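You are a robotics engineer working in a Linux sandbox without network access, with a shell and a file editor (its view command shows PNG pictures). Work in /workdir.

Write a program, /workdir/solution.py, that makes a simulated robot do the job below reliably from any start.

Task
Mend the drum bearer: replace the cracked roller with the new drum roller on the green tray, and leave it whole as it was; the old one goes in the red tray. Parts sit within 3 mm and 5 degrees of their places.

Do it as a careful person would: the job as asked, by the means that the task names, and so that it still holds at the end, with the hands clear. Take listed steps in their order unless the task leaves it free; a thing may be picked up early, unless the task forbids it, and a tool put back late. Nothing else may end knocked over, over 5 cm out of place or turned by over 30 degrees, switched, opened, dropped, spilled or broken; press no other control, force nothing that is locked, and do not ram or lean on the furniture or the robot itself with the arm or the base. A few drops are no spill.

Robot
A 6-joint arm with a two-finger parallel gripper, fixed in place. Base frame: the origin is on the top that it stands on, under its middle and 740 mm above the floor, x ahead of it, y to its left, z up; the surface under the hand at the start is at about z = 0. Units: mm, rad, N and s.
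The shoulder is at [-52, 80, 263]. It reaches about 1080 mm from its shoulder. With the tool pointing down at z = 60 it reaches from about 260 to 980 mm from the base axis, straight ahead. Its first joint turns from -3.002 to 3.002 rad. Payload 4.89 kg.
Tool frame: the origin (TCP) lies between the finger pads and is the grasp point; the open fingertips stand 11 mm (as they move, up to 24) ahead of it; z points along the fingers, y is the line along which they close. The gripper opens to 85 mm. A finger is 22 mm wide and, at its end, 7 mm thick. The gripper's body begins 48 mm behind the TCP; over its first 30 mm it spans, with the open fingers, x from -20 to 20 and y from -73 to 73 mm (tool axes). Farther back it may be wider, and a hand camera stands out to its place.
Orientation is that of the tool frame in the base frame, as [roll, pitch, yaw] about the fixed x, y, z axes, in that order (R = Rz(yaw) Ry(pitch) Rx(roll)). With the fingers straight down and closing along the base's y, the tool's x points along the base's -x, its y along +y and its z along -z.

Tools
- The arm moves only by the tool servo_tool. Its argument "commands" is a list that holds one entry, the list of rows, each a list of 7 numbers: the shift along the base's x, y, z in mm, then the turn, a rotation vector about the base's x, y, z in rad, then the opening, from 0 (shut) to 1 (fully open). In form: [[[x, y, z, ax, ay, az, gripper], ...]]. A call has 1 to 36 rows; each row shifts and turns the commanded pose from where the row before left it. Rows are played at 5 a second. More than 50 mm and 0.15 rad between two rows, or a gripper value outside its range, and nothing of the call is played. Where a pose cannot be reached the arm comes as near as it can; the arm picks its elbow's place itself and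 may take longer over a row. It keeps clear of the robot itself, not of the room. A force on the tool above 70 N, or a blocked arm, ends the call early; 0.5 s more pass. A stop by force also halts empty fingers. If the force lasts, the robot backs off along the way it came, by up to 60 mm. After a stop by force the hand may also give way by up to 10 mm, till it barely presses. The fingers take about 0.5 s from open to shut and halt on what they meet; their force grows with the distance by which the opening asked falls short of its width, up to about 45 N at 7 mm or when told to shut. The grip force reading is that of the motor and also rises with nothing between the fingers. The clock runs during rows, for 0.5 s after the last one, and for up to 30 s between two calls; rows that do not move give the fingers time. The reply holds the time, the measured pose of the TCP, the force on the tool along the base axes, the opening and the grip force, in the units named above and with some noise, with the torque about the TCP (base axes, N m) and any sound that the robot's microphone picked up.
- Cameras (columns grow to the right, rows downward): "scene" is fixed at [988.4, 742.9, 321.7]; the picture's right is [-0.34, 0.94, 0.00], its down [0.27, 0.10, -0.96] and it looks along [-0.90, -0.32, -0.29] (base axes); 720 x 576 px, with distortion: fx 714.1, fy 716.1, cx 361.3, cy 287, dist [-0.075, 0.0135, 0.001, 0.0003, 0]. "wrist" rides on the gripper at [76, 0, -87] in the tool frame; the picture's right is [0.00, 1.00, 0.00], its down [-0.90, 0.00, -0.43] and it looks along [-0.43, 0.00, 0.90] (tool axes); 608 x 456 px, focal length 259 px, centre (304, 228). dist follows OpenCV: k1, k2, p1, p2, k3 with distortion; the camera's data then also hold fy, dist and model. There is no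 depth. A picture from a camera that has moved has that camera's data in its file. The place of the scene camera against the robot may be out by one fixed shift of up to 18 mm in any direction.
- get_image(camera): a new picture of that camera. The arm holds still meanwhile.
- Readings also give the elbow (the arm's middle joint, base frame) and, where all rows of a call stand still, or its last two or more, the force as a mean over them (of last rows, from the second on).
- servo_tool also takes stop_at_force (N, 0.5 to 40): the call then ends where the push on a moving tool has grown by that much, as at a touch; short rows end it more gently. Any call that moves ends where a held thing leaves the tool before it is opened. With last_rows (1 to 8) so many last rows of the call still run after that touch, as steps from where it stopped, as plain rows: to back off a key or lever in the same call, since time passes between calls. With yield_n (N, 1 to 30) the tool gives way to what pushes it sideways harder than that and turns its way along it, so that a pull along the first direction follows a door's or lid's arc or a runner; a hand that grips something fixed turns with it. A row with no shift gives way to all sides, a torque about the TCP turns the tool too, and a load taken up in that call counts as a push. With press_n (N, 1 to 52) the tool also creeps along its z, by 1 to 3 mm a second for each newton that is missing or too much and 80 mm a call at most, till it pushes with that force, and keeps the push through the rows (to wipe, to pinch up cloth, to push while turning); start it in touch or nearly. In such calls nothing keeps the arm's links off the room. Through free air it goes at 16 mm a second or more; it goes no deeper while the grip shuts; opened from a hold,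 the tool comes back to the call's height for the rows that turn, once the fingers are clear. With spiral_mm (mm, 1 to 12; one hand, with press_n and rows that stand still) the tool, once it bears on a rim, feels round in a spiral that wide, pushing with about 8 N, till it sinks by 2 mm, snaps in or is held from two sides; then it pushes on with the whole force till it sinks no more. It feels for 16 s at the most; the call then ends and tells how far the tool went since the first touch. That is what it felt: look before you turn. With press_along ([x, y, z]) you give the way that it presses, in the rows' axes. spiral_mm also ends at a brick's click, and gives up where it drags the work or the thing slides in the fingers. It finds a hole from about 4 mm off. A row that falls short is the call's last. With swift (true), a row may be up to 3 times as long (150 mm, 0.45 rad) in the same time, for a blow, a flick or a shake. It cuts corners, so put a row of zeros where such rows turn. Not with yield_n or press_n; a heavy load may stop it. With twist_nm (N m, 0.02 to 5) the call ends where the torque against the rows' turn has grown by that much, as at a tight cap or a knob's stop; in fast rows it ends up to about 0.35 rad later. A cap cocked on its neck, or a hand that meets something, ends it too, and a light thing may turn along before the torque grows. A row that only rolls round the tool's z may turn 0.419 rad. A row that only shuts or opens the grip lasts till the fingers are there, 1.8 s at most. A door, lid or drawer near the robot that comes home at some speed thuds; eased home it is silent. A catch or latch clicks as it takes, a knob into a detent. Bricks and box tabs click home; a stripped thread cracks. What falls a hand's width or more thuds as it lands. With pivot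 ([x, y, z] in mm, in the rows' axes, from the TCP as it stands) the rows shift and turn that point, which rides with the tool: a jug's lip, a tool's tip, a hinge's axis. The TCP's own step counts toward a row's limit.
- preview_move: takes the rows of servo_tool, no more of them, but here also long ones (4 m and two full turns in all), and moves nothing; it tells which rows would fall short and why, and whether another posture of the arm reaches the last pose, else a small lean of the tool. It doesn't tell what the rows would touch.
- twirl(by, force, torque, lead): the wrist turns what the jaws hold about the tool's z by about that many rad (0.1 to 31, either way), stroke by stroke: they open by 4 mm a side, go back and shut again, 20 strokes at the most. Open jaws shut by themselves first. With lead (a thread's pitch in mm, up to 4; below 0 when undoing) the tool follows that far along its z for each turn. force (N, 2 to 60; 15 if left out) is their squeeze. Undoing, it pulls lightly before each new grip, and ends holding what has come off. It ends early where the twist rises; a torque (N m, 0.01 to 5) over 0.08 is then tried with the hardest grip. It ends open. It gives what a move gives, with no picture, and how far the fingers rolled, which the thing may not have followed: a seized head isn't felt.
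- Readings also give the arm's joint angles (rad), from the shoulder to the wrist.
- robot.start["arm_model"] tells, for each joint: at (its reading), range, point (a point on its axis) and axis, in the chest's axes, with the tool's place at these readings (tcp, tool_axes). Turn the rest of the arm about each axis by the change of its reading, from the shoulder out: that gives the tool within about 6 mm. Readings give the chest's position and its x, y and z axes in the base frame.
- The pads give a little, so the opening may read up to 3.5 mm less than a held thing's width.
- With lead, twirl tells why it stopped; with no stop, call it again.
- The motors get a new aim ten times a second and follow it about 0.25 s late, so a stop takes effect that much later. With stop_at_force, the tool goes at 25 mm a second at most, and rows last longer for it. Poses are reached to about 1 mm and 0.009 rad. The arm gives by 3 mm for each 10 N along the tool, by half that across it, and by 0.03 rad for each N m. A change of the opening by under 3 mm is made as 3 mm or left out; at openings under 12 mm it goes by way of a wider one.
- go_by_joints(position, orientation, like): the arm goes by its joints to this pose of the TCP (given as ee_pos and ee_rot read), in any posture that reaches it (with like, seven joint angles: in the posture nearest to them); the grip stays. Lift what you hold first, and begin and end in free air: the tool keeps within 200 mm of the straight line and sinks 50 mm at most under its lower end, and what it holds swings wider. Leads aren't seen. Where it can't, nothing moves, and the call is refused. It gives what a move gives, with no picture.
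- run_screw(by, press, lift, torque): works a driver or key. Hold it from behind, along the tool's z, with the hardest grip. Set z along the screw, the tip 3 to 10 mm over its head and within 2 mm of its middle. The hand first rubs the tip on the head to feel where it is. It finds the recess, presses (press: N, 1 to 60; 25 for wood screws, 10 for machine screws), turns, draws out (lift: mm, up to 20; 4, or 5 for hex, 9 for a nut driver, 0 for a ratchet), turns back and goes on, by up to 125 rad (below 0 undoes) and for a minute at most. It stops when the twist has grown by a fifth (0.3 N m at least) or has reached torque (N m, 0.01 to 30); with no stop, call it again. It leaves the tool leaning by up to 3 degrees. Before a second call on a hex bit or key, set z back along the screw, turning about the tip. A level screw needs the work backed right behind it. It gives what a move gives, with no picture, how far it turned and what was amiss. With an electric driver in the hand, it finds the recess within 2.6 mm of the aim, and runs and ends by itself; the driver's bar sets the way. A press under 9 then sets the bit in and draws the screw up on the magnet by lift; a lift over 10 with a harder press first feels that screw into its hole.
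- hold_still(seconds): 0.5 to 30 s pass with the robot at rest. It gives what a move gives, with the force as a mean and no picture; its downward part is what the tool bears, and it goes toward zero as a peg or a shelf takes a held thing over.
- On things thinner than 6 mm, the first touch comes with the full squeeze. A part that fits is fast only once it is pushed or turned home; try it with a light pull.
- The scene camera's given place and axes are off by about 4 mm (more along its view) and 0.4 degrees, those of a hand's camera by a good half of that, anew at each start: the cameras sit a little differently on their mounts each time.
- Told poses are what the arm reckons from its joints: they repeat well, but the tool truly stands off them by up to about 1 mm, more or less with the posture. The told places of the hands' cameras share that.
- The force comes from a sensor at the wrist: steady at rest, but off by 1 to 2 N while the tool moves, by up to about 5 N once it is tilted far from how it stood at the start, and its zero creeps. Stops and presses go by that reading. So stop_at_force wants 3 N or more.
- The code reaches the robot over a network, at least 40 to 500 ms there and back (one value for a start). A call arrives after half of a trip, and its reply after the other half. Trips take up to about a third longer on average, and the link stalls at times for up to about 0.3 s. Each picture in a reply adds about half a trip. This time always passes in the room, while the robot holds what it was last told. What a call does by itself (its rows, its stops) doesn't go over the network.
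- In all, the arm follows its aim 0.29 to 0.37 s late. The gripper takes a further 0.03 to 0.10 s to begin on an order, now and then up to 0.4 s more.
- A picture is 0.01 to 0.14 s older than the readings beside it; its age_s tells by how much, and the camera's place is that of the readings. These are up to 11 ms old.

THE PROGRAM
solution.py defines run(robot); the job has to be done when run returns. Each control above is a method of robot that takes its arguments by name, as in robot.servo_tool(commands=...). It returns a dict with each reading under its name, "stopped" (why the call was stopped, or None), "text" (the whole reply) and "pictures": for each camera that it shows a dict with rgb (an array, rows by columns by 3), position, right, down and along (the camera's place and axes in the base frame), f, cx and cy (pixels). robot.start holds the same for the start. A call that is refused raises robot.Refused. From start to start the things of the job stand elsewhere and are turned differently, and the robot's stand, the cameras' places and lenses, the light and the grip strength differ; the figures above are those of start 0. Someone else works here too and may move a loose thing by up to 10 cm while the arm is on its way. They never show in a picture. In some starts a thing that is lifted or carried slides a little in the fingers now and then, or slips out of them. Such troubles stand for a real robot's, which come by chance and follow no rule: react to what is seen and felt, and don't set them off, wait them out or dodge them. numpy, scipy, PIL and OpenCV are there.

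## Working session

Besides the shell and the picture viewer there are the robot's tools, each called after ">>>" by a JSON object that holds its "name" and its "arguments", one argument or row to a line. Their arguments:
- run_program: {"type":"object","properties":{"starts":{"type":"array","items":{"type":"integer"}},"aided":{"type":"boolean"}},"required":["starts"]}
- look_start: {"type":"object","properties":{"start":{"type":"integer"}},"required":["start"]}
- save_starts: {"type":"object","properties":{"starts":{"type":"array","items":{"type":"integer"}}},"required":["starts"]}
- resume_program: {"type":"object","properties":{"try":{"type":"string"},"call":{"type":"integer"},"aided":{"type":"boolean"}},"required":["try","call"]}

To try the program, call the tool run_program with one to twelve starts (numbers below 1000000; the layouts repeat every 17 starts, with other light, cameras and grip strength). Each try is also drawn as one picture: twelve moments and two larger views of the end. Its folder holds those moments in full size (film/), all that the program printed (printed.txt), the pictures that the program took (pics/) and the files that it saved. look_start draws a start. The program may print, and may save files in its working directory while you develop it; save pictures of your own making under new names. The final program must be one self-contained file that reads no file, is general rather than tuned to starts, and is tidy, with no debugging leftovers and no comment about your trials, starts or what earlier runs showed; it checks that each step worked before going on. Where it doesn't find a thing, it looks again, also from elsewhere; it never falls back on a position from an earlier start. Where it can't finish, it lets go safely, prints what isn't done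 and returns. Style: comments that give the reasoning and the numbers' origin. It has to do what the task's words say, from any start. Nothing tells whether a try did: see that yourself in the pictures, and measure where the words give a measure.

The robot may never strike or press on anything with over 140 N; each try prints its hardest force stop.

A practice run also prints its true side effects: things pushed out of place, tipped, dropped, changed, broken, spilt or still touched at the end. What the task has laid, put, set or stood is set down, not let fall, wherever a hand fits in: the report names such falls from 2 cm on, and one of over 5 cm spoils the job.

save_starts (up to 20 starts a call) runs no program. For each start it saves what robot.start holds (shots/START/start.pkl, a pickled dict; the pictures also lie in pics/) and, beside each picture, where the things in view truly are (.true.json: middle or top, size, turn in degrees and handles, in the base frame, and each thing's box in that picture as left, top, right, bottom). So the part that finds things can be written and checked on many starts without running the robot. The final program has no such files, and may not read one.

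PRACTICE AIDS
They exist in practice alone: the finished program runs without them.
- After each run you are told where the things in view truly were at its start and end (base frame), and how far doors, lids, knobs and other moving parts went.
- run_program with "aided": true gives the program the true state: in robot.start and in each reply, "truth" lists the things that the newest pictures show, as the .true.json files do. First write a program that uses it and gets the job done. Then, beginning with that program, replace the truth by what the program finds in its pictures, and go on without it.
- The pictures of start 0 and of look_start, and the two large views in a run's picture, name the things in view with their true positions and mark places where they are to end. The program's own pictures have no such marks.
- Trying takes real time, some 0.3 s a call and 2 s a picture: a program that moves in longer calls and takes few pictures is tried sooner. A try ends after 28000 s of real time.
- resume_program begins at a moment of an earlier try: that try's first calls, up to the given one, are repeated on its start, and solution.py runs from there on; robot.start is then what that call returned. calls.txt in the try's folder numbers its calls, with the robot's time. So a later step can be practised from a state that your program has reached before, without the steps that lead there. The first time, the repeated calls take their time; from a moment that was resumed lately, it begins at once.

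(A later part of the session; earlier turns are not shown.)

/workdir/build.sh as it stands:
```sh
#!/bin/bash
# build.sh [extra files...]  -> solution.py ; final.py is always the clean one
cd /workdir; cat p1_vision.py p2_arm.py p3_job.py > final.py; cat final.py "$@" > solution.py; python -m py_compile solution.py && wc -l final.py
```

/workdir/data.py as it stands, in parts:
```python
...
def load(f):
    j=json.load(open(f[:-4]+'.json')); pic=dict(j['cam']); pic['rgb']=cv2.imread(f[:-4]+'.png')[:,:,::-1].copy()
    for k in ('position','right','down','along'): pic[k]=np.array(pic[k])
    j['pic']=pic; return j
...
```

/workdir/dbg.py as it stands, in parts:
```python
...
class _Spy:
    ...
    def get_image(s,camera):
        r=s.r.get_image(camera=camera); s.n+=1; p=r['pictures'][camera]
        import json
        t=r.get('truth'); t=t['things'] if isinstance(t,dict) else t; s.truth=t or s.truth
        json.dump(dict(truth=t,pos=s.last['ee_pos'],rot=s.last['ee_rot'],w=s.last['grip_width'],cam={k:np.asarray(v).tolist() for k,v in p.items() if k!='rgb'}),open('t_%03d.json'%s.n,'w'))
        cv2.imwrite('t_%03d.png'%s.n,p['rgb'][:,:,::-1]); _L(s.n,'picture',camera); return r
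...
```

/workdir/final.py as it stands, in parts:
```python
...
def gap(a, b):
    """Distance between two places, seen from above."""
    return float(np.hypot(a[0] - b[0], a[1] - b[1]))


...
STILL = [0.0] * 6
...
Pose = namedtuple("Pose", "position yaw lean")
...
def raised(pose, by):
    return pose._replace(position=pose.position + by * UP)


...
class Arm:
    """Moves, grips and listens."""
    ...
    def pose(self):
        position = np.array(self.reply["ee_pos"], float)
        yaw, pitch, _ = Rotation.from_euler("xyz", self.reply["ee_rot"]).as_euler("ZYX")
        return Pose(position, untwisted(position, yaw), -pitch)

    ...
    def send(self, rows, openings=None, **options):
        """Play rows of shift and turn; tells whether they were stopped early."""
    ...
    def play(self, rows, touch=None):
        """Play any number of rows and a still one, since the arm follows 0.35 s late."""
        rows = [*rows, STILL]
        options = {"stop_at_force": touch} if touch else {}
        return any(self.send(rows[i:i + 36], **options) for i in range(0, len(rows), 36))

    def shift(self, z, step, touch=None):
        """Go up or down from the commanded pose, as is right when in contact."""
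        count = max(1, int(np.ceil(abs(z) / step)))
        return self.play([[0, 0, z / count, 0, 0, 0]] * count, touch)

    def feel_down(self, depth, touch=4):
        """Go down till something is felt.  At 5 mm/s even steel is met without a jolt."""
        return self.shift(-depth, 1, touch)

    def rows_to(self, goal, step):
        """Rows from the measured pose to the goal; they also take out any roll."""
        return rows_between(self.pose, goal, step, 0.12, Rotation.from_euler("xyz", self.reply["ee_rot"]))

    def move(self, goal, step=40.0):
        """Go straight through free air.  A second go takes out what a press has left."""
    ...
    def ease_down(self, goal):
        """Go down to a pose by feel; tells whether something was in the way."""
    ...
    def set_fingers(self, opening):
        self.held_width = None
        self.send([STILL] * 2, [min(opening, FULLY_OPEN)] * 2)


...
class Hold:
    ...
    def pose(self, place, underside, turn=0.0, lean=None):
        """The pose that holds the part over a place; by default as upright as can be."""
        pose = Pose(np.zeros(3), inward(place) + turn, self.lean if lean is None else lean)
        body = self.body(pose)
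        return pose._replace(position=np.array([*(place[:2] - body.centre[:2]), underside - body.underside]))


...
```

```bash
cd /workdir && cat > exp6.py <<'EOF'

def run(robot):
    np.set_printoptions(precision=1,suppress=True,linewidth=200)
    arm=Arm(robot); arm.opening=0.0; p0=arm.pose; g=np.random.default_rng(2)
    robot.get_image(camera='wrist')
    def col():
        t=arm.reply['truth']; t=t['things'] if isinstance(t,dict) else t
        c=[x for x in t if 'collar' in x['name'] and gap(x['centre'],p0.position)<30]
        return (c[0]['centre'][2],c[0]['yaw'],c[0]['tilt']) if c else None
    C=np.array([146.7,476.4])
    arm.set_fingers(44)
    for i in range(30):
        a=g.uniform(-.3,.3); d=g.integers(-1,2,2)*.6
        z=g.uniform(70.5,72)
        arm.ease_down(Pose(np.array([*C,z]),p0.yaw+a,0.0))
        arm.set_fingers(31); arm.send([STILL]*3,[26,0,0]); arm.opening=0.0
        arm.shift(22,4,touch=8); arm.move(raised(arm.pose,12),step=20)
        arm.ease_down(Pose(np.array([*(C+d),z+22]),p0.yaw+a,0.0))
        arm.feel_down(28,touch=6); sp=0
        while arm.pose.position[2]>z+3.5 and sp<3:
            arm.send([STILL] * 2, press_n=8, press_along=[0, 0, -1], spiral_mm=3); sp+=1
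        c0=col(); zz=arm.pose.position
        arm.set_fingers(44); st=arm.reply['stopped']; c1=col()
        arm.move(raised(arm.pose,6),step=20); c2=col()
        print(i,sp,zz,c0,c1,c2,st or '', '<<<<' if c2 is None or abs(c2[1]-c0[1])>1 else '')
        if c2 is None: break
EOF
./build.sh exp6.py
```

```text
1380 final.py
```

>>> {"name": "resume_program", "arguments": {
  "try": "027_start28",
  "call": 149,
  "aided": true
}}

```text
start 28: the program ran to its end; ended at 966 s after 318 calls; force stops 0; side effects: none; picture: runs/031_start28/film.png
truly, at the start (base frame, mm): drum bearer middle [110.0, 436.0, 32.0], turned 48.0 degrees; drum roller middle [73.0, 395.0, 34.0], turned 48.0 degrees; thrust collar middle [73.0, 395.0, 50.0], turned 48.0 degrees; drum roller middle [-95.0, 272.0, 15.0], turned 62.0 degrees; thrust collar middle [147.0, 476.0, 50.0], turned 48.0 degrees; axle cap middle [73.0, 395.0, 62.0], turned 48.0 degrees; axle cap middle [147.0, 476.0, 62.0], turned 48.0 degrees; cracked roller middle [147.0, 476.0, 34.0], turned 48.0 degrees; bearer scrap top [290.0, 675.0, 4.0], turned 41.0 degrees; bearer leaflet middle [-133.0, 635.0, 133.0], turned 47.0 degrees; red tray middle [290.0, 675.0, 10.0], turned 41.0 degrees; green tray middle [-132.0, 246.0, 7.0], turned 62.0 degrees
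truly, at the end (base frame, mm): drum bearer middle [110.0, 436.0, 32.0], turned 48.0 degrees; drum roller middle [73.0, 395.0, 34.0], turned 48.0 degrees; thrust collar middle [73.0, 395.0, 50.0], turned 48.0 degrees; drum roller middle [147.0, 477.0, 34.0], turned 23.0 degrees; thrust collar middle [147.0, 476.0, 50.0], turned 40.0 degrees; axle cap middle [73.0, 395.0, 62.0], turned 48.0 degrees; axle cap middle [214.0, 399.0, 7.0], turned 37.0 degrees; cracked roller middle [290.0, 657.0, 15.0], turned 38.0 degrees; bearer scrap top [290.0, 675.0, 4.0], turned 41.0 degrees; red tray middle [290.0, 675.0, 10.0], turned 41.0 degrees; bearer leaflet middle [-133.0, 635.0, 133.0], turned 47.0 degrees; green tray middle [-132.0, 246.0, 7.0], turned 62.0 degrees
0 0 [146.5 476.   71.3] (50.0, 47.0, 0) (50.0, 47.0, 0) (50.0, 47.0, 0)  
1 1 [146.3 476.3  71.3] (50.0, 48.0, 0) (50.0, 48.0, 0) (50.0, 48.0, 0)  
2 0 [146.9 476.4  71. ] (50.0, 48.0, 0) (50.0, 48.0, 0) (50.0, 48.0, 0)  
3 0 [146.5 477.   70.6] (50.0, 48.0, 0) (50.0, 47.0, 0) (50.0, 47.0, 0)  
4 1 [147.4 477.3  70.7] (50.0, 48.0, 0) (50.0, 48.0, 0) (50.0, 48.0, 0)  
5 1 [147.2 475.9  71.6] (50.0, 47.0, 0) (50.0, 47.0, 0) (50.0, 47.0, 0)  
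6 0 [146.4 476.3  71.5] (50.0, 47.0, 0) (50.0, 47.0, 0) (50.0, 47.0, 0)  
7 1 [146.8 475.9  71.4] (50.0, 47.0, 0) (50.0, 47.0, 0) (50.0, 47.0, 0)  
8 1 [147.1 476.5  71.2] (50.0, 45.0, 0) (50.0, 45.0, 0) (50.0, 45.0, 0)  
9 0 [146.9 475.8  70.4] (50.0, 45.0, 0) (50.0, 45.0, 0) (50.0, 45.0, 0)  
10 1 [147.2 476.3  71.4] (50.0, 44.0, 0) (50.0, 44.0, 0) (50.0, 44.0, 0)  
11 0 [147.1 476.3  71.1] (50.0, 42.0, 0) (50.0, 43.0, 0) (50.0, 43.0, 0)  
12 1 [147.2 475.8  74.2] (52.0, 41.0, 9) (50.0, 41.0, 0) (50.0, 41.0, 0)  
13 1 [147.  476.5  71.5] (50.0, 41.0, 0) (50.0, 41.0, 0) (50.0, 41.0, 0)  
14 0 [147.3 476.7  71.5] (50.0, 41.0, 0) (50.0, 41.0, 0) (50.0, 41.0, 0)  
15 0 [147.  476.5  70.6] (50.0, 41.0, 0) (50.0, 41.0, 0) (50.0, 41.0, 0)  
16 0 [147.1 476.4  71.3] (50.0, 41.0, 0) (50.0, 41.0, 0) (50.0, 41.0, 0)  
17 1 [146.4 476.1  71.3] (50.0, 41.0, 0) (50.0, 41.0, 0) (50.0, 41.0, 0)  
18 1 [147.2 476.4  71.3] (50.0, 40.0, 0) (50.0, 40.0, 0) (50.0, 40.0, 0)  
19 1 [147.4 475.5  71.2] (50.0, 41.0, 0) (50.0, 41.0, 0) (50.0, 41.0, 0)  
20 0 [146.6 476.   71.7] (50.0, 41.0, 0) (50.0, 41.0, 0) (50.0, 41.0, 0)  
21 0 [146.7 476.3  72.5] (50.0, 39.0, 1) (50.0, 39.0, 0) (50.0, 39.0, 0)  
22 1 [146.1 476.3  71. ] (50.0, 39.0, 0) (50.0, 39.0, 0) (50.0, 39.0, 0)  
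23 1 [146.5 475.8  72. ] (50.0, 39.0, 0) (50.0, 39.0, 0) (50.0, 39.0, 0)  
24 0 [146.6 476.9  72.1] (50.0, 40.0, 1) (50.0, 40.0, 0) (50.0, 40.0, 0)  
25 1 [147.  476.3  71.3] (50.0, 40.0, 0) (50.0, 40.0, 0) (50.0, 40.0, 0)  
26 0 [147.  476.6  69.8] (50.0, 40.0, 0) (50.0, 40.0, 0) (50.0, 40.0, 0)  
27 1 [146.7 475.6  71.2] (50.0, 40.0, 0) (50.0, 40.0, 0) (50.0, 40.0, 0)  
28 1 [146.7 476.5  71.2] (50.0, 39.0, 0) (50.0, 39.0, 0) (50.0, 39.0, 0)  
29 0 [147.2 476.5  70.1] (50.0, 39.0, 0) (50.0, 40.0, 0) (50.0, 40.0, 0)
```

```bash
cd /workdir && ls runs | grep -v "^02[2-7]" | tr '\n' ' '; python - <<'EOF'
import json,glob,os
for run in sorted(glob.glob('runs/013_*')):
    out=[];prev=None
    for f in sorted(glob.glob(run+'/t_*.json')):
        d=json.load(open(f)); t=d.get('truth')
        if not t: continue
        t=t['things'] if isinstance(t,dict) else t
        c=[(tuple(x['centre']),x['yaw'],x['tilt']) for x in t if 'collar' in x['name']]
        out.append((os.path.basename(f)[2:5],c,d['w']))
    print(run)
    if out:
        first=set(out[0][1])
        for n,c,w in out:
            c=[x for x in c if x not in first]
            if c!=prev: print('   ',n,c,w)
            prev=c
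EOF
```

```text
002_start0 003_start0 004_start0 004_start1 004_start14 005_start2 006_start0 006_start1 006_start14 006_start3 006_start6 007_start3 008_start3 009_start3 010_start3 011_start0 012_start0 013_start10 013_start11 013_start12 013_start14 013_start2 013_start3 013_start4 013_start5 013_start6 013_start7 013_start8 013_start9 014_start3 015_start3 016_start0 016_start1 016_start13 016_start14 016_start16 016_start6 017_start0 017_start6 018_start1 018_start16 018_start2 018_start9 019_start0 020_start9 021_start0 028_start28 029_start28 030_start28 031_start28 runs/013_start10
    003 [] 85.2
    049 [((257.0, 478.0, 50.0), 21.0, 0)] 27.3
    051 [((257.0, 478.0, 81.0), 21.0, 0)] 27.3
    053 [((251.0, 370.0, 81.0), 16.0, 0)] 27.3
    055 [((251.0, 369.0, 21.0), 16.0, 0)] 27.3
    059 [((251.0, 369.0, 5.0), 16.0, 0)] 48.0
    129 [((251.0, 370.0, 81.0), 16.0, 0)] 27.3
    131 [((256.0, 477.0, 81.0), 21.0, 0)] 27.3
    136 [((257.0, 478.0, 72.0), 21.0, 0)] 27.3
    138 [] 27.3
    167 [((256.0, 478.0, 50.0), 26.0, 0)] 20.1
runs/013_start11
    003 [] 85.0
    051 [((147.0, 475.0, 81.0), 48.0, 0)] 28.0
    053 [((189.0, 375.0, 81.0), 39.0, 0)] 28.0
    055 [((190.0, 375.0, 21.0), 39.0, 0)] 28.0
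    059 [((190.0, 375.0, 5.0), 39.0, 0)] 48.6
    089 [] 83.3
    103 [((190.0, 375.0, 5.0), 39.0, 0)] 57.0
    130 [((190.0, 375.0, 81.0), 39.0, 0)] 28.0
    132 [((147.0, 477.0, 81.0), 47.0, 0)] 28.0
    137 [((148.0, 476.0, 72.0), 47.0, 0)] 28.0
    140 [((73.0, 395.0, 50.0), 47.0, 0), ((148.0, 475.0, 50.0), 37.0, 0)] 27.3
    143 [((73.0, 395.0, 50.0), 47.0, 0), ((148.0, 475.0, 50.0), 36.0, 0)] 47.9
runs/013_start12
    003 [] 85.1
    049 [((218.0, 517.0, 50.0), 68.0, 0)] 27.9
    051 [((219.0, 517.0, 81.0), 68.0, 0)] 27.9
    053 [((294.0, 438.0, 81.0), 57.0, 0)] 27.9
    055 [((295.0, 438.0, 22.0), 57.0, 0)] 27.6
    059 [((295.0, 438.0, 5.0), 57.0, 0)] 48.8
    128 [((295.0, 439.0, 5.0), 57.0, 0)] 27.6
    130 [((295.0, 438.0, 82.0), 57.0, 0)] 27.6
    132 [((219.0, 518.0, 81.0), 62.0, 0)] 27.2
    137 [((219.0, 518.0, 73.0), 62.0, 0)] 27.2
    140 [((218.0, 517.0, 50.0), 62.0, 0)] 27.2
    169 [((218.0, 518.0, 50.0), 64.0, 0)] 19.6
runs/013_start14
    003 [] 85.3
    026 [((336.0, -217.0, 50.0), -103.0, 0)] 19.6
    051 [((336.0, -217.0, 50.0), -103.0, 0), ((311.0, -324.0, 81.0), -103.0, 0)] 27.6
    053 [((336.0, -217.0, 50.0), -103.0, 0), ((226.0, -257.0, 81.0), -108.0, 0)] 27.6
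    055 [((336.0, -217.0, 50.0), -103.0, 0), ((225.0, -257.0, 21.0), -108.0, 0)] 27.6
    059 [((336.0, -217.0, 50.0), -103.0, 0), ((226.0, -257.0, 5.0), -108.0, 0)] 48.4
    074 [((226.0, -257.0, 5.0), -108.0, 0)] 57.5
runs/013_start2
    003 [] 85.2
    026 [((521.0, -308.0, 50.0), 46.0, 0)] 19.6
    049 [((445.0, -388.0, 50.0), 46.0, 0), ((521.0, -308.0, 52.0), 48.0, 3)] 28.0
    051 [((445.0, -388.0, 50.0), 46.0, 0), ((520.0, -307.0, 82.0), 48.0, 3)] 28.0
    053 [((445.0, -388.0, 50.0), 46.0, 0), ((561.0, -409.0, 82.0), 42.0, 3)] 27.6
    055 [((445.0, -388.0, 50.0), 46.0, 0), ((561.0, -409.0, 22.0), 42.0, 3)] 27.6
    059 [((445.0, -388.0, 50.0), 46.0, 0), ((561.0, -410.0, 5.0), 42.0, 0)] 48.4
    130 [((445.0, -388.0, 50.0), 46.0, 0), ((561.0, -409.0, 82.0), 42.0, 0)] 27.6
    132 [((445.0, -388.0, 50.0), 46.0, 0), ((520.0, -308.0, 81.0), 47.0, 0)] 27.6
    137 [((445.0, -388.0, 50.0), 46.0, 0), ((521.0, -309.0, 73.0), 47.0, 0)] 27.6
    139 [((445.0, -388.0, 50.0), 46.0, 0), ((521.0, -309.0, 50.0), 47.0, 0)] 27.6
runs/013_start3
    003 [] 85.3
    049 [((125.0, 461.0, 50.0), 23.0, 0)] 28.0
    051 [((124.0, 461.0, 81.0), 23.0, 0)] 28.0
    053 [((120.0, 352.0, 81.0), 21.0, 0)] 28.0
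    055 [((119.0, 351.0, 22.0), 21.0, 0)] 28.0
    059 [((120.0, 351.0, 5.0), 21.0, 0)] 48.0
    130 [((120.0, 351.0, 81.0), 21.0, 0)] 28.0
    132 [((124.0, 461.0, 81.0), 23.0, 0)] 28.0
    137 [((123.0, 461.0, 72.0), 23.0, 0)] 28.0
    140 [((124.0, 461.0, 51.0), 20.0, 2)] 28.0
    143 [((124.0, 461.0, 50.0), 20.0, 0)] 48.0
    169 [((124.0, 461.0, 50.0), 35.0, 0)] 19.6
runs/013_start4
    003 [] 85.0
    026 [((160.0, 417.0, 50.0), 57.0, 0), ((220.0, 509.0, 50.0), 57.0, 0)] 19.5
    049 [((160.0, 417.0, 50.0), 57.0, 0), ((220.0, 510.0, 50.0), 57.0, 0)] 26.9
    051 [((160.0, 417.0, 50.0), 57.0, 0), ((220.0, 510.0, 80.0), 57.0, 0)] 26.9
    053 [((160.0, 417.0, 50.0), 57.0, 0), ((280.0, 419.0, 80.0), 47.0, 0)] 26.9
    055 [((160.0, 417.0, 50.0), 57.0, 0), ((279.0, 419.0, 21.0), 47.0, 0)] 26.9
    059 [((160.0, 417.0, 50.0), 57.0, 0), ((279.0, 419.0, 5.0), 47.0, 0)] 48.4
    127 [((160.0, 417.0, 50.0), 57.0, 0), ((280.0, 419.0, 5.0), 47.0, 0)] 26.9
    129 [((160.0, 417.0, 50.0), 57.0, 0), ((280.0, 419.0, 81.0), 47.0, 0)] 26.9
    131 [((160.0, 417.0, 50.0), 57.0, 0), ((221.0, 511.0, 81.0), 58.0, 0)] 26.9
    136 [((160.0, 417.0, 50.0), 57.0, 0), ((221.0, 511.0, 72.0), 58.0, 0)] 26.9
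    139 [((160.0, 417.0, 50.0), 57.0, 0), ((219.0, 510.0, 50.0), 58.0, 1)] 26.9
    142 [((160.0, 417.0, 50.0), 57.0, 0)] 48.4
runs/013_start5
    003 [] 85.3
    051 [((103.0, 492.0, 81.0), 53.0, 0)] 27.9
    053 [((156.0, 396.0, 81.0), 44.0, 0)] 27.9
    055 [((156.0, 396.0, 21.0), 44.0, 0)] 27.9
    059 [((156.0, 396.0, 5.0), 44.0, 0)] 47.7
    130 [((156.0, 396.0, 81.0), 44.0, 0)] 27.9
    132 [((103.0, 492.0, 81.0), 53.0, 0)] 27.9
    137 [((103.0, 491.0, 72.0), 53.0, 0)] 27.9
    139 [((103.0, 491.0, 50.0), 53.0, 0)] 27.9
runs/013_start6
    003 [] 85.2
runs/013_start7
    003 [] 85.2
    026 [((199.0, 503.0, 50.0), 84.0, 0)] 19.5
    049 [((198.0, 504.0, 50.0), 84.0, 0)] 27.5
    051 [((198.0, 503.0, 80.0), 85.0, 0)] 27.5
    053 [((295.0, 451.0, 81.0), 73.0, 0)] 27.5
    055 [((294.0, 451.0, 21.0), 73.0, 0)] 27.5
    059 [((294.0, 451.0, 5.0), 73.0, 0)] 48.5
    130 [((294.0, 451.0, 81.0), 73.0, 0)] 27.5
    132 [((199.0, 504.0, 81.0), 85.0, 0)] 27.5
    137 [((199.0, 504.0, 72.0), 85.0, 0)] 27.5
    140 [((199.0, 504.0, 51.0), 92.0, 5)] 28.0
    143 [((199.0, 504.0, 50.0), 92.0, 0)] 48.5
runs/013_start8
    003 [] 85.0
    026 [((100.0, 499.0, 50.0), 89.0, 0)] 19.9
    049 [((99.0, 499.0, 50.0), 88.0, 0)] 28.1
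    051 [((99.0, 499.0, 81.0), 88.0, 0)] 28.1
    053 [((198.0, 451.0, 81.0), 75.0, 0)] 28.1
    055 [((198.0, 452.0, 21.0), 75.0, 0)] 28.1
    059 [((198.0, 452.0, 5.0), 75.0, 0)] 47.6
    130 [((198.0, 452.0, 81.0), 75.0, 0)] 28.1
    132 [((99.0, 499.0, 81.0), 87.0, 0)] 28.1
    137 [((100.0, 499.0, 73.0), 88.0, 0)] 28.1
    139 [] 28.1
runs/013_start9
    003 [] 85.2
    026 [((77.0, 402.0, 50.0), -16.0, 0), ((183.0, 372.0, 50.0), -16.0, 0)] 20.0
    051 [((77.0, 402.0, 50.0), -16.0, 0), ((183.0, 372.0, 81.0), -16.0, 0)] 28.0
    053 [((77.0, 402.0, 50.0), -16.0, 0), ((112.0, 288.0, 81.0), -7.0, 0)] 28.0
    055 [((77.0, 402.0, 50.0), -16.0, 0), ((112.0, 288.0, 22.0), -7.0, 0)] 28.0
    059 [((77.0, 402.0, 50.0), -16.0, 0), ((112.0, 288.0, 5.0), -7.0, 0)] 47.6
    134 [((77.0, 402.0, 50.0), -16.0, 0), ((112.0, 288.0, 81.0), -7.0, 0)] 28.0
    136 [((77.0, 402.0, 50.0), -16.0, 0), ((184.0, 374.0, 81.0), -15.0, 0)] 28.0
    141 [((77.0, 402.0, 50.0), -16.0, 0), ((183.0, 373.0, 72.0), -15.0, 0)] 28.0
    144 [((77.0, 402.0, 50.0), -16.0, 0)] 28.0
    147 [((77.0, 402.0, 50.0), -16.0, 0), ((183.0, 373.0, 50.0), -14.0, 0)] 47.6
    174 [((77.0, 402.0, 50.0), -16.0, 0), ((183.0, 372.0, 50.0), -15.0, 0)] 20.0
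```

```bash
cd /workdir && cat > exp7.py <<'EOF'

def run(robot):
    np.set_printoptions(precision=1,suppress=True,linewidth=200)
    arm=Arm(robot); arm.opening=0.0; p0=arm.pose
    def col(tag):
        t=arm.reply.get('truth') or []; t=t['things'] if isinstance(t,dict) else t
        print(tag,arm.reply['time_s'],arm.reply['ee_pos'],arm.reply['wrist_force'],arm.reply['grip_width'],arm.reply['gripper_force'],arm.reply['stopped'],arm.reply.get('heard'),[(x['centre'],x['yaw'],x['tilt']) for x in t if 'collar' in x['name']])
    col('start')
    arm.set_fingers(arm.reply['grip_width']+16); col('open')
    arm.reply=dict(arm.reply,truth=robot.get_image(camera='wrist')['truth']); col('pic')
EOF
./build.sh exp7.py; cat runs/028_start28/printed.txt | cut -c1-200 | head -30;  cat runs/029_start28/printed.txt | cut -c1-600 | head -50; sed -n 140,153p runs/027_start28/calls.txt
```

```text
1380 final.py
start 263.0 [146.5, 475.8, 72.4] [-0.1, 1.6, 2.4] 27.9 stopped in row 2: it sank and bears again, or is held from two sides; the commanded pose is now the measured one None
       drum roller [146.0, 477.0, 34.0] 22.0 0
       thrust collar [147.0, 476.0, 50.0] 47.0 0
open 265.2 [146.5, 475.9, 72.4] [-0.6, 0.7, 1.1] 44.1 None None
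       drum roller [146.0, 477.0, 34.0] 22.0 0
       thrust collar [147.0, 476.0, 50.0] 47.0 0
wait 267.3 [146.5, 475.9, 72.4] [-0.4, 1.1, 1.0] 44.1 None None
       drum roller [146.0, 477.0, 34.0] 22.0 0
       thrust collar [147.0, 476.0, 50.0] 47.0 0
up 269.5 [146.7, 475.7, 99.8] [0.2, 0.4, 0.3] 44.1 None None
       drum roller [146.0, 477.0, 34.0] 22.0 0
       thrust collar [147.0, 476.0, 50.0] 47.0 0
wait 272.2 [146.6, 475.7, 99.6] [0.1, 0.3, 0.2] 85.2 None None
       drum roller [146.0, 477.0, 34.0] 22.0 0
       thrust collar [147.0, 476.0, 50.0] 47.0 0
wait 275.8 [146.6, 475.7, 99.6] [0.3, 0.2, 0.5] 85.2 None None
       drum roller [146.0, 477.0, 34.0] 22.0 0
       thrust collar [147.0, 476.0, 50.0] 47.0 0
time_s: 264.6
ee_pos: [146.5, 475.8, 72.4]
ee_rot: [3.142, 0.0, -1.754]
wrist_force: [-0.2, 1.0, 1.3]
mean force: [-0.34, 1.04, 1.2]
wrist_torque: [-0.13, -0.02, 0.0]
grip_width: 44.1
gripper_force: 0.0
joint angles: [1.11, 0.407, 0.0, 2.21, 2.616, 1.571, -0.278]
elbow: [128.1, 154.0, 653.1]
joints allow a turn about the tool's z of: [3.316, -2.793]
chest position: [-0.0, -0.1, 263.1]
chest axes: [[1.0, 0.0, 0.0], [0.0, 1.0, 0.0], [0.0, 0.0, 1.0]]
[{'name': 'drum bearer', 'centre': [110.0, 436.0, 32.0], 'size': [220.0, 90.0, 64.0], 'yaw': 48.0, 'tilt': 0, 'foot_top_z': [0.0, 64.0]}, {'name': 'drum roller', 'centre': [73.0, 395.0, 34.0], 'size': [58.0, 58.0, 22.0], 'yaw': 48.0, 'tilt': 0, 'foot_top_z': [23.0, 45.0]}, {'name': 'thrust collar', 'centre': [73.0, 395.0, 50.0], 'size': [28.0, 28.0, 10.0], 'yaw': 48.0, 'tilt': 0, 'foot_top_z': [45.0, 55.0]}, {'name': 'drum roller', 'centre': [146.0, 477.0, 34.0], 'size': [58.0, 58.0, 22.0], 'yaw': 22.0, 'tilt': 0, 'foot_top_z': [23.0, 45.0]}, {'name': 'thrust collar', 'centre': [140.0, 352.0, 
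None [([73.0, 395.0, 50.0], 48.0, 0), ([199.0, 302.0, 15.0], 128.0, 101)]
None [([73.0, 395.0, 50.0], 48.0, 0), ([259.0, 211.0, 14.0], 125.0, 90)]
None [([73.0, 395.0, 50.0], 48.0, 0), ([311.0, 137.0, 14.0], 125.0, 90)]
None [([73.0, 395.0, 50.0], 48.0, 0)]
140 242.6 s servo_tool
141 244.6 s servo_tool
142 246.6 s servo_tool
143 248.6 s servo_tool
144 248.9 s get_image
145 251.8 s servo_tool
146 253.2 s servo_tool
147 254.6 s servo_tool
148 258.5 s servo_tool
149 263.0 s servo_tool
150 264.6 s servo_tool
151 266.2 s servo_tool
152 266.6 s preview_move
153 269.1 s servo_tool
```

>>> {"name": "resume_program", "arguments": {
  "try": "027_start28",
  "call": 149,
  "aided": true
}}

```text
start 28: the program ran to its end; ended at 265 s after 2 calls; force stops 0; side effects: bearer collar on the floor; picture: runs/032_start28/film.png
truly, at the start (base frame, mm): drum bearer middle [110.0, 436.0, 32.0], turned 48.0 degrees; drum roller middle [73.0, 395.0, 34.0], turned 48.0 degrees; thrust collar middle [73.0, 395.0, 50.0], turned 48.0 degrees; drum roller middle [-95.0, 272.0, 15.0], turned 62.0 degrees; thrust collar middle [147.0, 476.0, 50.0], turned 48.0 degrees; axle cap middle [73.0, 395.0, 62.0], turned 48.0 degrees; axle cap middle [147.0, 476.0, 62.0], turned 48.0 degrees; cracked roller middle [147.0, 476.0, 34.0], turned 48.0 degrees; bearer scrap top [290.0, 675.0, 4.0], turned 41.0 degrees; bearer leaflet middle [-133.0, 635.0, 133.0], turned 47.0 degrees; red tray middle [290.0, 675.0, 10.0], turned 41.0 degrees; green tray middle [-132.0, 246.0, 7.0], turned 62.0 degrees
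truly, at the end (base frame, mm): drum bearer middle [110.0, 436.0, 32.0], turned 48.0 degrees; drum roller middle [73.0, 395.0, 34.0], turned 48.0 degrees; thrust collar middle [73.0, 395.0, 50.0], turned 48.0 degrees; drum roller middle [146.0, 477.0, 34.0], turned 22.0 degrees; thrust collar middle [237.0, 243.0, 14.0], turned -55.0 degrees; axle cap middle [73.0, 395.0, 62.0], turned 48.0 degrees; axle cap middle [214.0, 399.0, 7.0], turned 37.0 degrees; cracked roller middle [290.0, 657.0, 15.0], turned 38.0 degrees; bearer scrap top [290.0, 675.0, 4.0], turned 41.0 degrees; red tray middle [290.0, 675.0, 10.0], turned 41.0 degrees; bearer leaflet middle [-133.0, 635.0, 133.0], turned 47.0 degrees; green tray middle [-132.0, 246.0, 7.0], turned 62.0 degrees
start 263.0 [146.5, 475.8, 72.4] [-0.1, 1.6, 2.4] 27.9 34.3 stopped in row 2: it sank and bears again, or is held from two sides; the commanded pose is now the measured one None [([73.0, 395.0, 50.0], 48.0, 0), ([147.0, 476.0, 50.0], 47.0, 0)]
open 264.6 [146.5, 475.8, 72.4] [-0.2, 1.0, 1.3] 44.1 0.2 None None [([73.0, 395.0, 50.0], 48.0, 0), ([140.0, 352.0, 15.0], 146.0, 117)]
pic 264.6 [146.5, 475.8, 72.4] [-0.2, 1.0, 1.3] 44.1 0.2 None None [([73.0, 395.0, 50.0], 48.0, 0), ([200.0, 300.0, 15.0], 128.0, 100)]
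```

```bash
cd /workdir && cat > exp7.py <<'EOF'

def run(robot):
    import time
    np.set_printoptions(precision=1,suppress=True,linewidth=200)
    arm=Arm(robot); arm.opening=0.0; p0=arm.pose
    def col(tag):
        t=arm.reply.get('truth') or []; t=t['things'] if isinstance(t,dict) else t
        print(tag,arm.reply['time_s'],arm.reply['ee_pos'],arm.reply['wrist_force'],arm.reply['grip_width'],arm.reply['gripper_force'],arm.reply['stopped'],arm.reply.get('heard'),[(x['centre'],x['yaw'],x['tilt']) for x in t if 'collar' in x['name']][1:])
    time.sleep(0.12)
    arm.set_fingers(arm.reply['grip_width']+16); col('open')
EOF
./build.sh exp7.py
```

```text
1380 final.py
```

>>> {"name": "resume_program", "arguments": {
  "try": "027_start28",
  "call": 149,
  "aided": true
}}

```text
start 28: the program ran to its end; ended at 265 s after 1 calls; force stops 0; side effects: none; picture: runs/033_start28/film.png
truly, at the start (base frame, mm): drum bearer middle [110.0, 436.0, 32.0], turned 48.0 degrees; drum roller middle [73.0, 395.0, 34.0], turned 48.0 degrees; thrust collar middle [73.0, 395.0, 50.0], turned 48.0 degrees; drum roller middle [-95.0, 272.0, 15.0], turned 62.0 degrees; thrust collar middle [147.0, 476.0, 50.0], turned 48.0 degrees; axle cap middle [73.0, 395.0, 62.0], turned 48.0 degrees; axle cap middle [147.0, 476.0, 62.0], turned 48.0 degrees; cracked roller middle [147.0, 476.0, 34.0], turned 48.0 degrees; bearer scrap top [290.0, 675.0, 4.0], turned 41.0 degrees; bearer leaflet middle [-133.0, 635.0, 133.0], turned 47.0 degrees; red tray middle [290.0, 675.0, 10.0], turned 41.0 degrees; green tray middle [-132.0, 246.0, 7.0], turned 62.0 degrees
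truly, at the end (base frame, mm): drum bearer middle [110.0, 436.0, 32.0], turned 48.0 degrees; drum roller middle [73.0, 395.0, 34.0], turned 48.0 degrees; thrust collar middle [73.0, 395.0, 50.0], turned 48.0 degrees; drum roller middle [146.0, 477.0, 34.0], turned 22.0 degrees; thrust collar middle [147.0, 476.0, 50.0], turned 47.0 degrees; axle cap middle [73.0, 395.0, 62.0], turned 48.0 degrees; axle cap middle [214.0, 399.0, 7.0], turned 37.0 degrees; cracked roller middle [290.0, 657.0, 15.0], turned 38.0 degrees; bearer scrap top [290.0, 675.0, 4.0], turned 41.0 degrees; red tray middle [290.0, 675.0, 10.0], turned 41.0 degrees; bearer leaflet middle [-133.0, 635.0, 133.0], turned 47.0 degrees; green tray middle [-132.0, 246.0, 7.0], turned 62.0 degrees
open 264.8 [146.5, 475.8, 72.4] [-0.5, 0.9, 0.9] 44.1 0.2 None None [([147.0, 476.0, 50.0], 47.0, 0)]
```

```bash
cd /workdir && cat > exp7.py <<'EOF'

def run(robot):
    import time
    np.set_printoptions(precision=1,suppress=True,linewidth=200)
    arm=Arm(robot); arm.opening=0.0; p0=arm.pose
    def col(tag):
        t=arm.reply.get('truth') or []; t=t['things'] if isinstance(t,dict) else t
        print(tag,arm.reply['time_s'],arm.reply['ee_pos'],arm.reply['wrist_force'],arm.reply.get('mean force'),arm.reply['grip_width'],arm.reply['gripper_force'],arm.reply['stopped'],arm.reply.get('heard'),[(x['centre'],x['yaw'],x['tilt']) for x in t if 'collar' in x['name']][1:])
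    col('start')
    arm.set_fingers(31); col('open')
    arm.set_fingers(44); col('open')
EOF
./build.sh exp7.py
```

```text
1380 final.py
```

>>> {"name": "resume_program", "arguments": {
  "try": "027_start28",
  "call": 149,
  "aided": true
}}

```text
start 28: the program ran to its end; ended at 266 s after 2 calls; force stops 0; side effects: bearer collar on the floor; picture: runs/034_start28/film.png
truly, at the start (base frame, mm): drum bearer middle [110.0, 436.0, 32.0], turned 48.0 degrees; drum roller middle [73.0, 395.0, 34.0], turned 48.0 degrees; thrust collar middle [73.0, 395.0, 50.0], turned 48.0 degrees; drum roller middle [-95.0, 272.0, 15.0], turned 62.0 degrees; thrust collar middle [147.0, 476.0, 50.0], turned 48.0 degrees; axle cap middle [73.0, 395.0, 62.0], turned 48.0 degrees; axle cap middle [147.0, 476.0, 62.0], turned 48.0 degrees; cracked roller middle [147.0, 476.0, 34.0], turned 48.0 degrees; bearer scrap top [290.0, 675.0, 4.0], turned 41.0 degrees; bearer leaflet middle [-133.0, 635.0, 133.0], turned 47.0 degrees; red tray middle [290.0, 675.0, 10.0], turned 41.0 degrees; green tray middle [-132.0, 246.0, 7.0], turned 62.0 degrees
truly, at the end (base frame, mm): drum bearer middle [110.0, 436.0, 32.0], turned 48.0 degrees; drum roller middle [73.0, 395.0, 34.0], turned 48.0 degrees; thrust collar middle [73.0, 395.0, 50.0], turned 48.0 degrees; drum roller middle [146.0, 477.0, 34.0], turned 22.0 degrees; thrust collar middle [485.0, 280.0, 9.0], turned 145.0 degrees; axle cap middle [73.0, 395.0, 62.0], turned 48.0 degrees; axle cap middle [214.0, 399.0, 7.0], turned 37.0 degrees; cracked roller middle [290.0, 657.0, 15.0], turned 38.0 degrees; bearer scrap top [290.0, 675.0, 4.0], turned 41.0 degrees; red tray middle [290.0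, 675.0, 10.0], turned 41.0 degrees; bearer leaflet middle [-133.0, 635.0, 133.0], turned 47.0 degrees; green tray middle [-132.0, 246.0, 7.0], turned 62.0 degrees
start 263.0 [146.5, 475.8, 72.4] [-0.1, 1.6, 2.4] [-0.08, -1.04, 6.59] 27.9 34.3 stopped in row 2: it sank and bears again, or is held from two sides; the commanded pose is now the measured one None [([147.0, 476.0, 50.0], 47.0, 0)]
open 264.6 [146.5, 475.8, 72.4] [-0.2, 1.0, 1.3] [-0.31, 1.04, 1.23] 30.9 0.2 None None [([153.0, 344.0, 15.0], -179.0, 92)]
open 266.2 [146.5, 475.9, 72.4] [-0.3, 1.1, 1.0] [-0.34, 0.93, 1.16] 44.1 0.0 None None [([460.0, 289.0, 14.0], -10.0, 90)]
```

```bash
cd /workdir && cat > exp8.py <<'EOF'

def run(robot):
    np.set_printoptions(precision=1,suppress=True,linewidth=200)
    arm=Arm(robot); arm.opening=0.0; p0=arm.pose; g=np.random.default_rng(SEED)
    robot.get_image(camera='wrist'); log=open('log.txt','w')
    def col():
        t=arm.reply['truth']; t=t['things'] if isinstance(t,dict) else t
        c=[x for x in t if 'collar' in x['name'] and gap(x['centre'],p0.position)<30]
        return (c[0]['centre'][2],c[0]['yaw'],c[0]['tilt']) if c else None
    C=np.array([146.7,476.4])
    arm.set_fingers(44)
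    for i in range(400):
        arm.opening=31
        arm.play(arm.rows_to(Pose(np.array([*(C+g.uniform(-.4,.4,2)),g.uniform(70.7,72.3)]),p0.yaw+g.uniform(-.15,.15),0.0),2))
        ca=col()
        arm.send([STILL]*2+[[0,0,1.5,0,0,g.uniform(-.08,.08)],[*g.uniform(-.4,.4,2),1.5,0,0,0]],[26,0,0,0]); s0=arm.reply['stopped']; cb=col()
        arm.feel_down(7,touch=6); s1=arm.reply['stopped']
        c0=col(); zz=arm.pose.position; f0=np.array(arm.reply['wrist_force'])
        arm.set_fingers(44); st=arm.reply['stopped']; c1=col(); f1=np.array(arm.reply['mean force'])
        print(i,zz,arm.reply['ee_rot'],f0,f1,ca,cb,c0,c1,st,file=log,flush=True)
        if c1 is None or abs(c1[1]-c0[1])>2 or st or s0 or 'limit' in str(s1) or abs(f1).max()>4:
            print(i,zz,f0,f1,ca,cb,c0,c1,str(s0)[:70],str(s1)[:70],str(st)[:70])
        if c1 is None or 'limit' in str(st): break
    print('cycles',i+1)
SEED=3
EOF
./build.sh exp8.py
```

```text
1380 final.py
```

>>> {"name": "resume_program", "arguments": {
  "try": "027_start28",
  "call": 149,
  "aided": true
}}

```text
start 28: the program ran to its end; ended at 3246 s after 1602 calls; force stops 6, the hardest at 70 N; side effects: none; picture: runs/035_start28/film.png
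truly, at the start (base frame, mm): drum bearer middle [110.0, 436.0, 32.0], turned 48.0 degrees; drum roller middle [73.0, 395.0, 34.0], turned 48.0 degrees; thrust collar middle [73.0, 395.0, 50.0], turned 48.0 degrees; drum roller middle [-95.0, 272.0, 15.0], turned 62.0 degrees; thrust collar middle [147.0, 476.0, 50.0], turned 48.0 degrees; axle cap middle [73.0, 395.0, 62.0], turned 48.0 degrees; axle cap middle [147.0, 476.0, 62.0], turned 48.0 degrees; cracked roller middle [147.0, 476.0, 34.0], turned 48.0 degrees; bearer scrap top [290.0, 675.0, 4.0], turned 41.0 degrees; bearer leaflet middle [-133.0, 635.0, 133.0], turned 47.0 degrees; red tray middle [290.0, 675.0, 10.0], turned 41.0 degrees; green tray middle [-132.0, 246.0, 7.0], turned 62.0 degrees
truly, at the end (base frame, mm): drum bearer middle [111.0, 440.0, 32.0], turned 47.0 degrees; drum roller middle [74.0, 400.0, 34.0], turned 47.0 degrees; thrust collar middle [74.0, 399.0, 50.0], turned 46.0 degrees; drum roller middle [148.0, 481.0, 34.0], turned 119.0 degrees; thrust collar middle [147.0, 481.0, 50.0], turned -6.0 degrees; axle cap middle [74.0, 399.0, 62.0], turned 47.0 degrees; axle cap middle [214.0, 399.0, 7.0], turned 37.0 degrees; cracked roller middle [290.0, 657.0, 15.0], turned 38.0 degrees; bearer scrap top [290.0, 675.0, 4.0], turned 41.0 degrees; red tray middle [290.0, 675.0, 10.0], turned 41.0 degrees; bearer leaflet middle [-133.0, 635.0, 133.0], turned 47.0 degrees; green tray middle [-132.0, 246.0, 7.0], turned 62.0 degrees
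48 [148.  479.1  73.6] [0.3 0.2 0.3] [0.3 0.6 0.6] (50.0, 37.0, 0) (53.0, 41.0, 0) (55.0, 37.0, 0) (50.0, 39.0, 0) None stopped in row 7: the force on the tool passed its limit at 70 N (the  None
80 [147.3 476.4  71.7] [1.2 0.7 1.6] [0.8 0.8 0.6] (50.0, 60.0, 0) (53.0, 60.0, 0) (50.0, 60.0, 0) (50.0, 22.0, 0) None stopped in row 7: the force on the tool changed by as much as was aske None
89 [149.3 477.8  72.9] [3.9 4.1 2.8] [0.2 1.  0.6] (50.0, 20.0, 0) (53.0, 21.0, 0) (51.0, 9.0, 3) (50.0, 9.0, 0) None stopped in row 6: the force on the tool passed its limit at 70 N (the  None
92 [146.1 477.9  72.9] [-1.9  3.3  2.7] [0.2 0.7 0.8] (50.0, 4.0, 0) (53.0, 1.0, 0) (50.0, 4.0, 1) (50.0, 4.0, 0) None stopped in row 6: the force on the tool passed its limit at 70 N (the  None
132 [146.4 475.7  71.5] [0.2 0.1 0.9] [-0.3  0.4  0.3] (50.0, 0.0, 0) (53.0, 1.0, 0) (58.0, 6.0, 9) (50.0, 8.0, 0) None stopped in row 7: the force on the tool passed its limit at 70 N (the  None
140 [147.3 476.1  71.1] [0.5 0.8 1.2] [-0.1  0.6  0.9] (50.0, 14.0, 0) (53.0, 15.0, 0) (50.0, 15.0, 0) (50.0, 9.0, 0) None stopped in row 8: the force on the tool changed by as much as was aske None
244 [146.4 476.9  69.5] [2.6 1.5 3.2] [0.9 0.2 1.6] (50.0, 32.0, 0) (52.0, 34.0, 0) (51.0, 43.0, 4) (50.0, 34.0, 0) None None None
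260 [148.3 476.9  72.3] [4.4 2.2 2.7] [-0.6  0.7  0.9] (50.0, 23.0, 0) (53.0, 24.0, 0) (50.0, 6.0, 1) (50.0, 6.0, 0) None stopped in row 7: the force on the tool passed its limit at 70 N (the  None
322 [146.9 477.4  71.3] [1.  0.6 2.2] [0.3 0.3 1.7] (50.0, 0.0, 0) (53.0, -4.0, 0) (50.0, -4.0, 0) (50.0, 6.0, 0) None stopped in row 7: the force on the tool changed by as much as was aske None
334 [147.1 477.1  70.1] [0.8 0.  1.4] [0.3 0.1 1.3] (50.0, 8.0, 0) (53.0, 4.0, 0) (51.0, -7.0, 4) (50.0, 24.0, 0) None stopped in row 7: the force on the tool changed by as much as was aske None
347 [149.2 477.3  72.9] [ 1.1 -0.4  1.1] [ 0.8 -0.2  0.8] (50.0, 17.0, 0) (53.0, 16.0, 0) (52.0, 4.0, 2) (50.0, 5.0, 0) None stopped in row 7: the force on the tool passed its limit at 70 N (the  None
cycles 400
```

```bash
cd /workdir && cat > exp9.py <<'EOF'

def run(robot):
    np.set_printoptions(precision=1,suppress=True,linewidth=200)
    arm=Arm(robot); arm.opening=0.0; p0=arm.pose; g=np.random.default_rng(SEED)
    robot.get_image(camera='wrist'); log=open('log.txt','w')
    def col():
        t=arm.reply['truth']; t=t['things'] if isinstance(t,dict) else t
        c=[x for x in t if 'collar' in x['name'] and gap(x['centre'],p0.position)<30]
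        return (c[0]['centre'][2],c[0]['yaw'],c[0]['tilt']) if c else None
    C=np.array([146.7,476.4])
    arm.set_fingers(44)
    for i in range(600):
        arm.opening=31
        arm.play(arm.rows_to(Pose(np.array([*(C+g.uniform(-.4,.4,2)),g.uniform(70.7,72.3)]),p0.yaw+g.uniform(-.15,.15),0.0),2))
        ca=col(); h=g.uniform(1.5,4)
        arm.send([STILL]*2+[[0,0,h/2,0,0,g.uniform(-.08,.08)],[*g.uniform(-.4,.4,2),h/2,0,0,0],STILL],[26,0,0,0,0]); s0=arm.reply['stopped']
        c0=col(); zz=arm.pose.position; f0=np.array(arm.reply['wrist_force'])
        arm.set_fingers(44); st=arm.reply['stopped']; c1=col(); f1=np.array(arm.reply['mean force'])
        print(i,zz,arm.reply['ee_rot'],f0,f1,ca,c0,c1,st,file=log,flush=True)
        if c1 is None or abs(c1[1]-c0[1])>3 or c1[0]>50 or st or s0 or abs(f1).max()>4:
            print(i,zz,f0,f1,ca,c0,c1,str(s0)[:70],str(st)[:70])
        if c1 is None or 'limit' in str(st): break
    print('cycles',i+1)
SEED=4
EOF
./build.sh exp9.py
```

```text
1380 final.py
```

>>> {"name": "resume_program", "arguments": {
  "try": "027_start28",
  "call": 149,
  "aided": true
}}

```text
start 28: the program ran to its end; ended at 3586 s after 1802 calls; force stops 2, the hardest at 70 N; side effects: none; picture: runs/036_start28/film.png
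truly, at the start (base frame, mm): drum bearer middle [110.0, 436.0, 32.0], turned 48.0 degrees; drum roller middle [73.0, 395.0, 34.0], turned 48.0 degrees; thrust collar middle [73.0, 395.0, 50.0], turned 48.0 degrees; drum roller middle [-95.0, 272.0, 15.0], turned 62.0 degrees; thrust collar middle [147.0, 476.0, 50.0], turned 48.0 degrees; axle cap middle [73.0, 395.0, 62.0], turned 48.0 degrees; axle cap middle [147.0, 476.0, 62.0], turned 48.0 degrees; cracked roller middle [147.0, 476.0, 34.0], turned 48.0 degrees; bearer scrap top [290.0, 675.0, 4.0], turned 41.0 degrees; bearer leaflet middle [-133.0, 635.0, 133.0], turned 47.0 degrees; red tray middle [290.0, 675.0, 10.0], turned 41.0 degrees; green tray middle [-132.0, 246.0, 7.0], turned 62.0 degrees
truly, at the end (base frame, mm): drum bearer middle [110.0, 437.0, 32.0], turned 48.0 degrees; drum roller middle [74.0, 396.0, 34.0], turned 48.0 degrees; thrust collar middle [74.0, 396.0, 50.0], turned 48.0 degrees; drum roller middle [147.0, 478.0, 34.0], turned 28.0 degrees; thrust collar middle [146.0, 478.0, 50.0], turned 79.0 degrees; axle cap middle [74.0, 396.0, 62.0], turned 48.0 degrees; axle cap middle [214.0, 399.0, 7.0], turned 37.0 degrees; cracked roller middle [290.0, 657.0, 15.0], turned 38.0 degrees; bearer scrap top [290.0, 675.0, 4.0], turned 41.0 degrees; red tray middle [290.0, 675.0, 10.0], turned 41.0 degrees; bearer leaflet middle [-133.0, 635.0, 133.0], turned 47.0 degrees; green tray middle [-132.0, 246.0, 7.0], turned 62.0 degrees
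56 [146.7 476.8  75.8] [ 0.6 -0.1 -0.4] [ 0.4  0.5 -0.2] (50.0, 91.0, 0) (53.0, 90.0, 0) (50.0, 95.0, 0) None None
92 [147.2 475.9  72.9] [-2.4  2.5 -0.5] [-0.5  0.9  0.6] (50.0, 93.0, 0) (51.0, 95.0, 0) (50.0, 89.0, 0) None None
290 [147.1 476.6  73.6] [ 0.1 -0.2  0.3] [-0.  -0.3  0.6] (50.0, 59.0, 0) (52.0, 55.0, 0) (50.0, 60.0, 0) None None
296 [146.9 477.3  74.2] [0.4 0.  0.1] [0.7 0.2 0.1] (50.0, 56.0, 0) (52.0, 56.0, 0) (50.0, 62.0, 0) None None
340 [146.5 476.5  75.1] [-0.4  0.4  0.8] [0.1 0.6 0.5] (50.0, 75.0, 0) (53.0, 71.0, 0) (50.0, 76.0, 0) None None
344 [147.5 477.8  72.7] [-0.2  0.   0.6] [-0.3  0.1  0.6] (50.0, 81.0, 0) (57.0, 84.0, 6) (50.0, 83.0, 0) stopped in row 4: the force on the tool passed its limit at 70 N (the  None
354 [146.3 476.7  75.7] [-0.3 -0.4  0.8] [-0.5 -0.1  0.7] (50.0, 88.0, 0) (54.0, 91.0, 0) (50.0, 96.0, 0) None None
427 [147.1 476.7  73.8] [0.2 0.1 0.6] [ 0.5 -0.   1. ] (50.0, 96.0, 0) (52.0, 97.0, 1) (50.0, 110.0, 0) None None
446 [146.9 476.4  74.4] [-1.2 -0.7  1.1] [0.5 0.2 0.9] (50.0, 96.0, 0) (52.0, 98.0, 0) (50.0, 93.0, 0) None None
470 [146.2 475.   70.9] [-0.1 -4.   3.4] [1.1 0.1 1.2] (50.0, 97.0, 0) (51.0, 96.0, 3) (50.0, 96.0, 0) stopped in row 3: the force on the tool passed its limit at 70 N (the  None
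cycles 600
```

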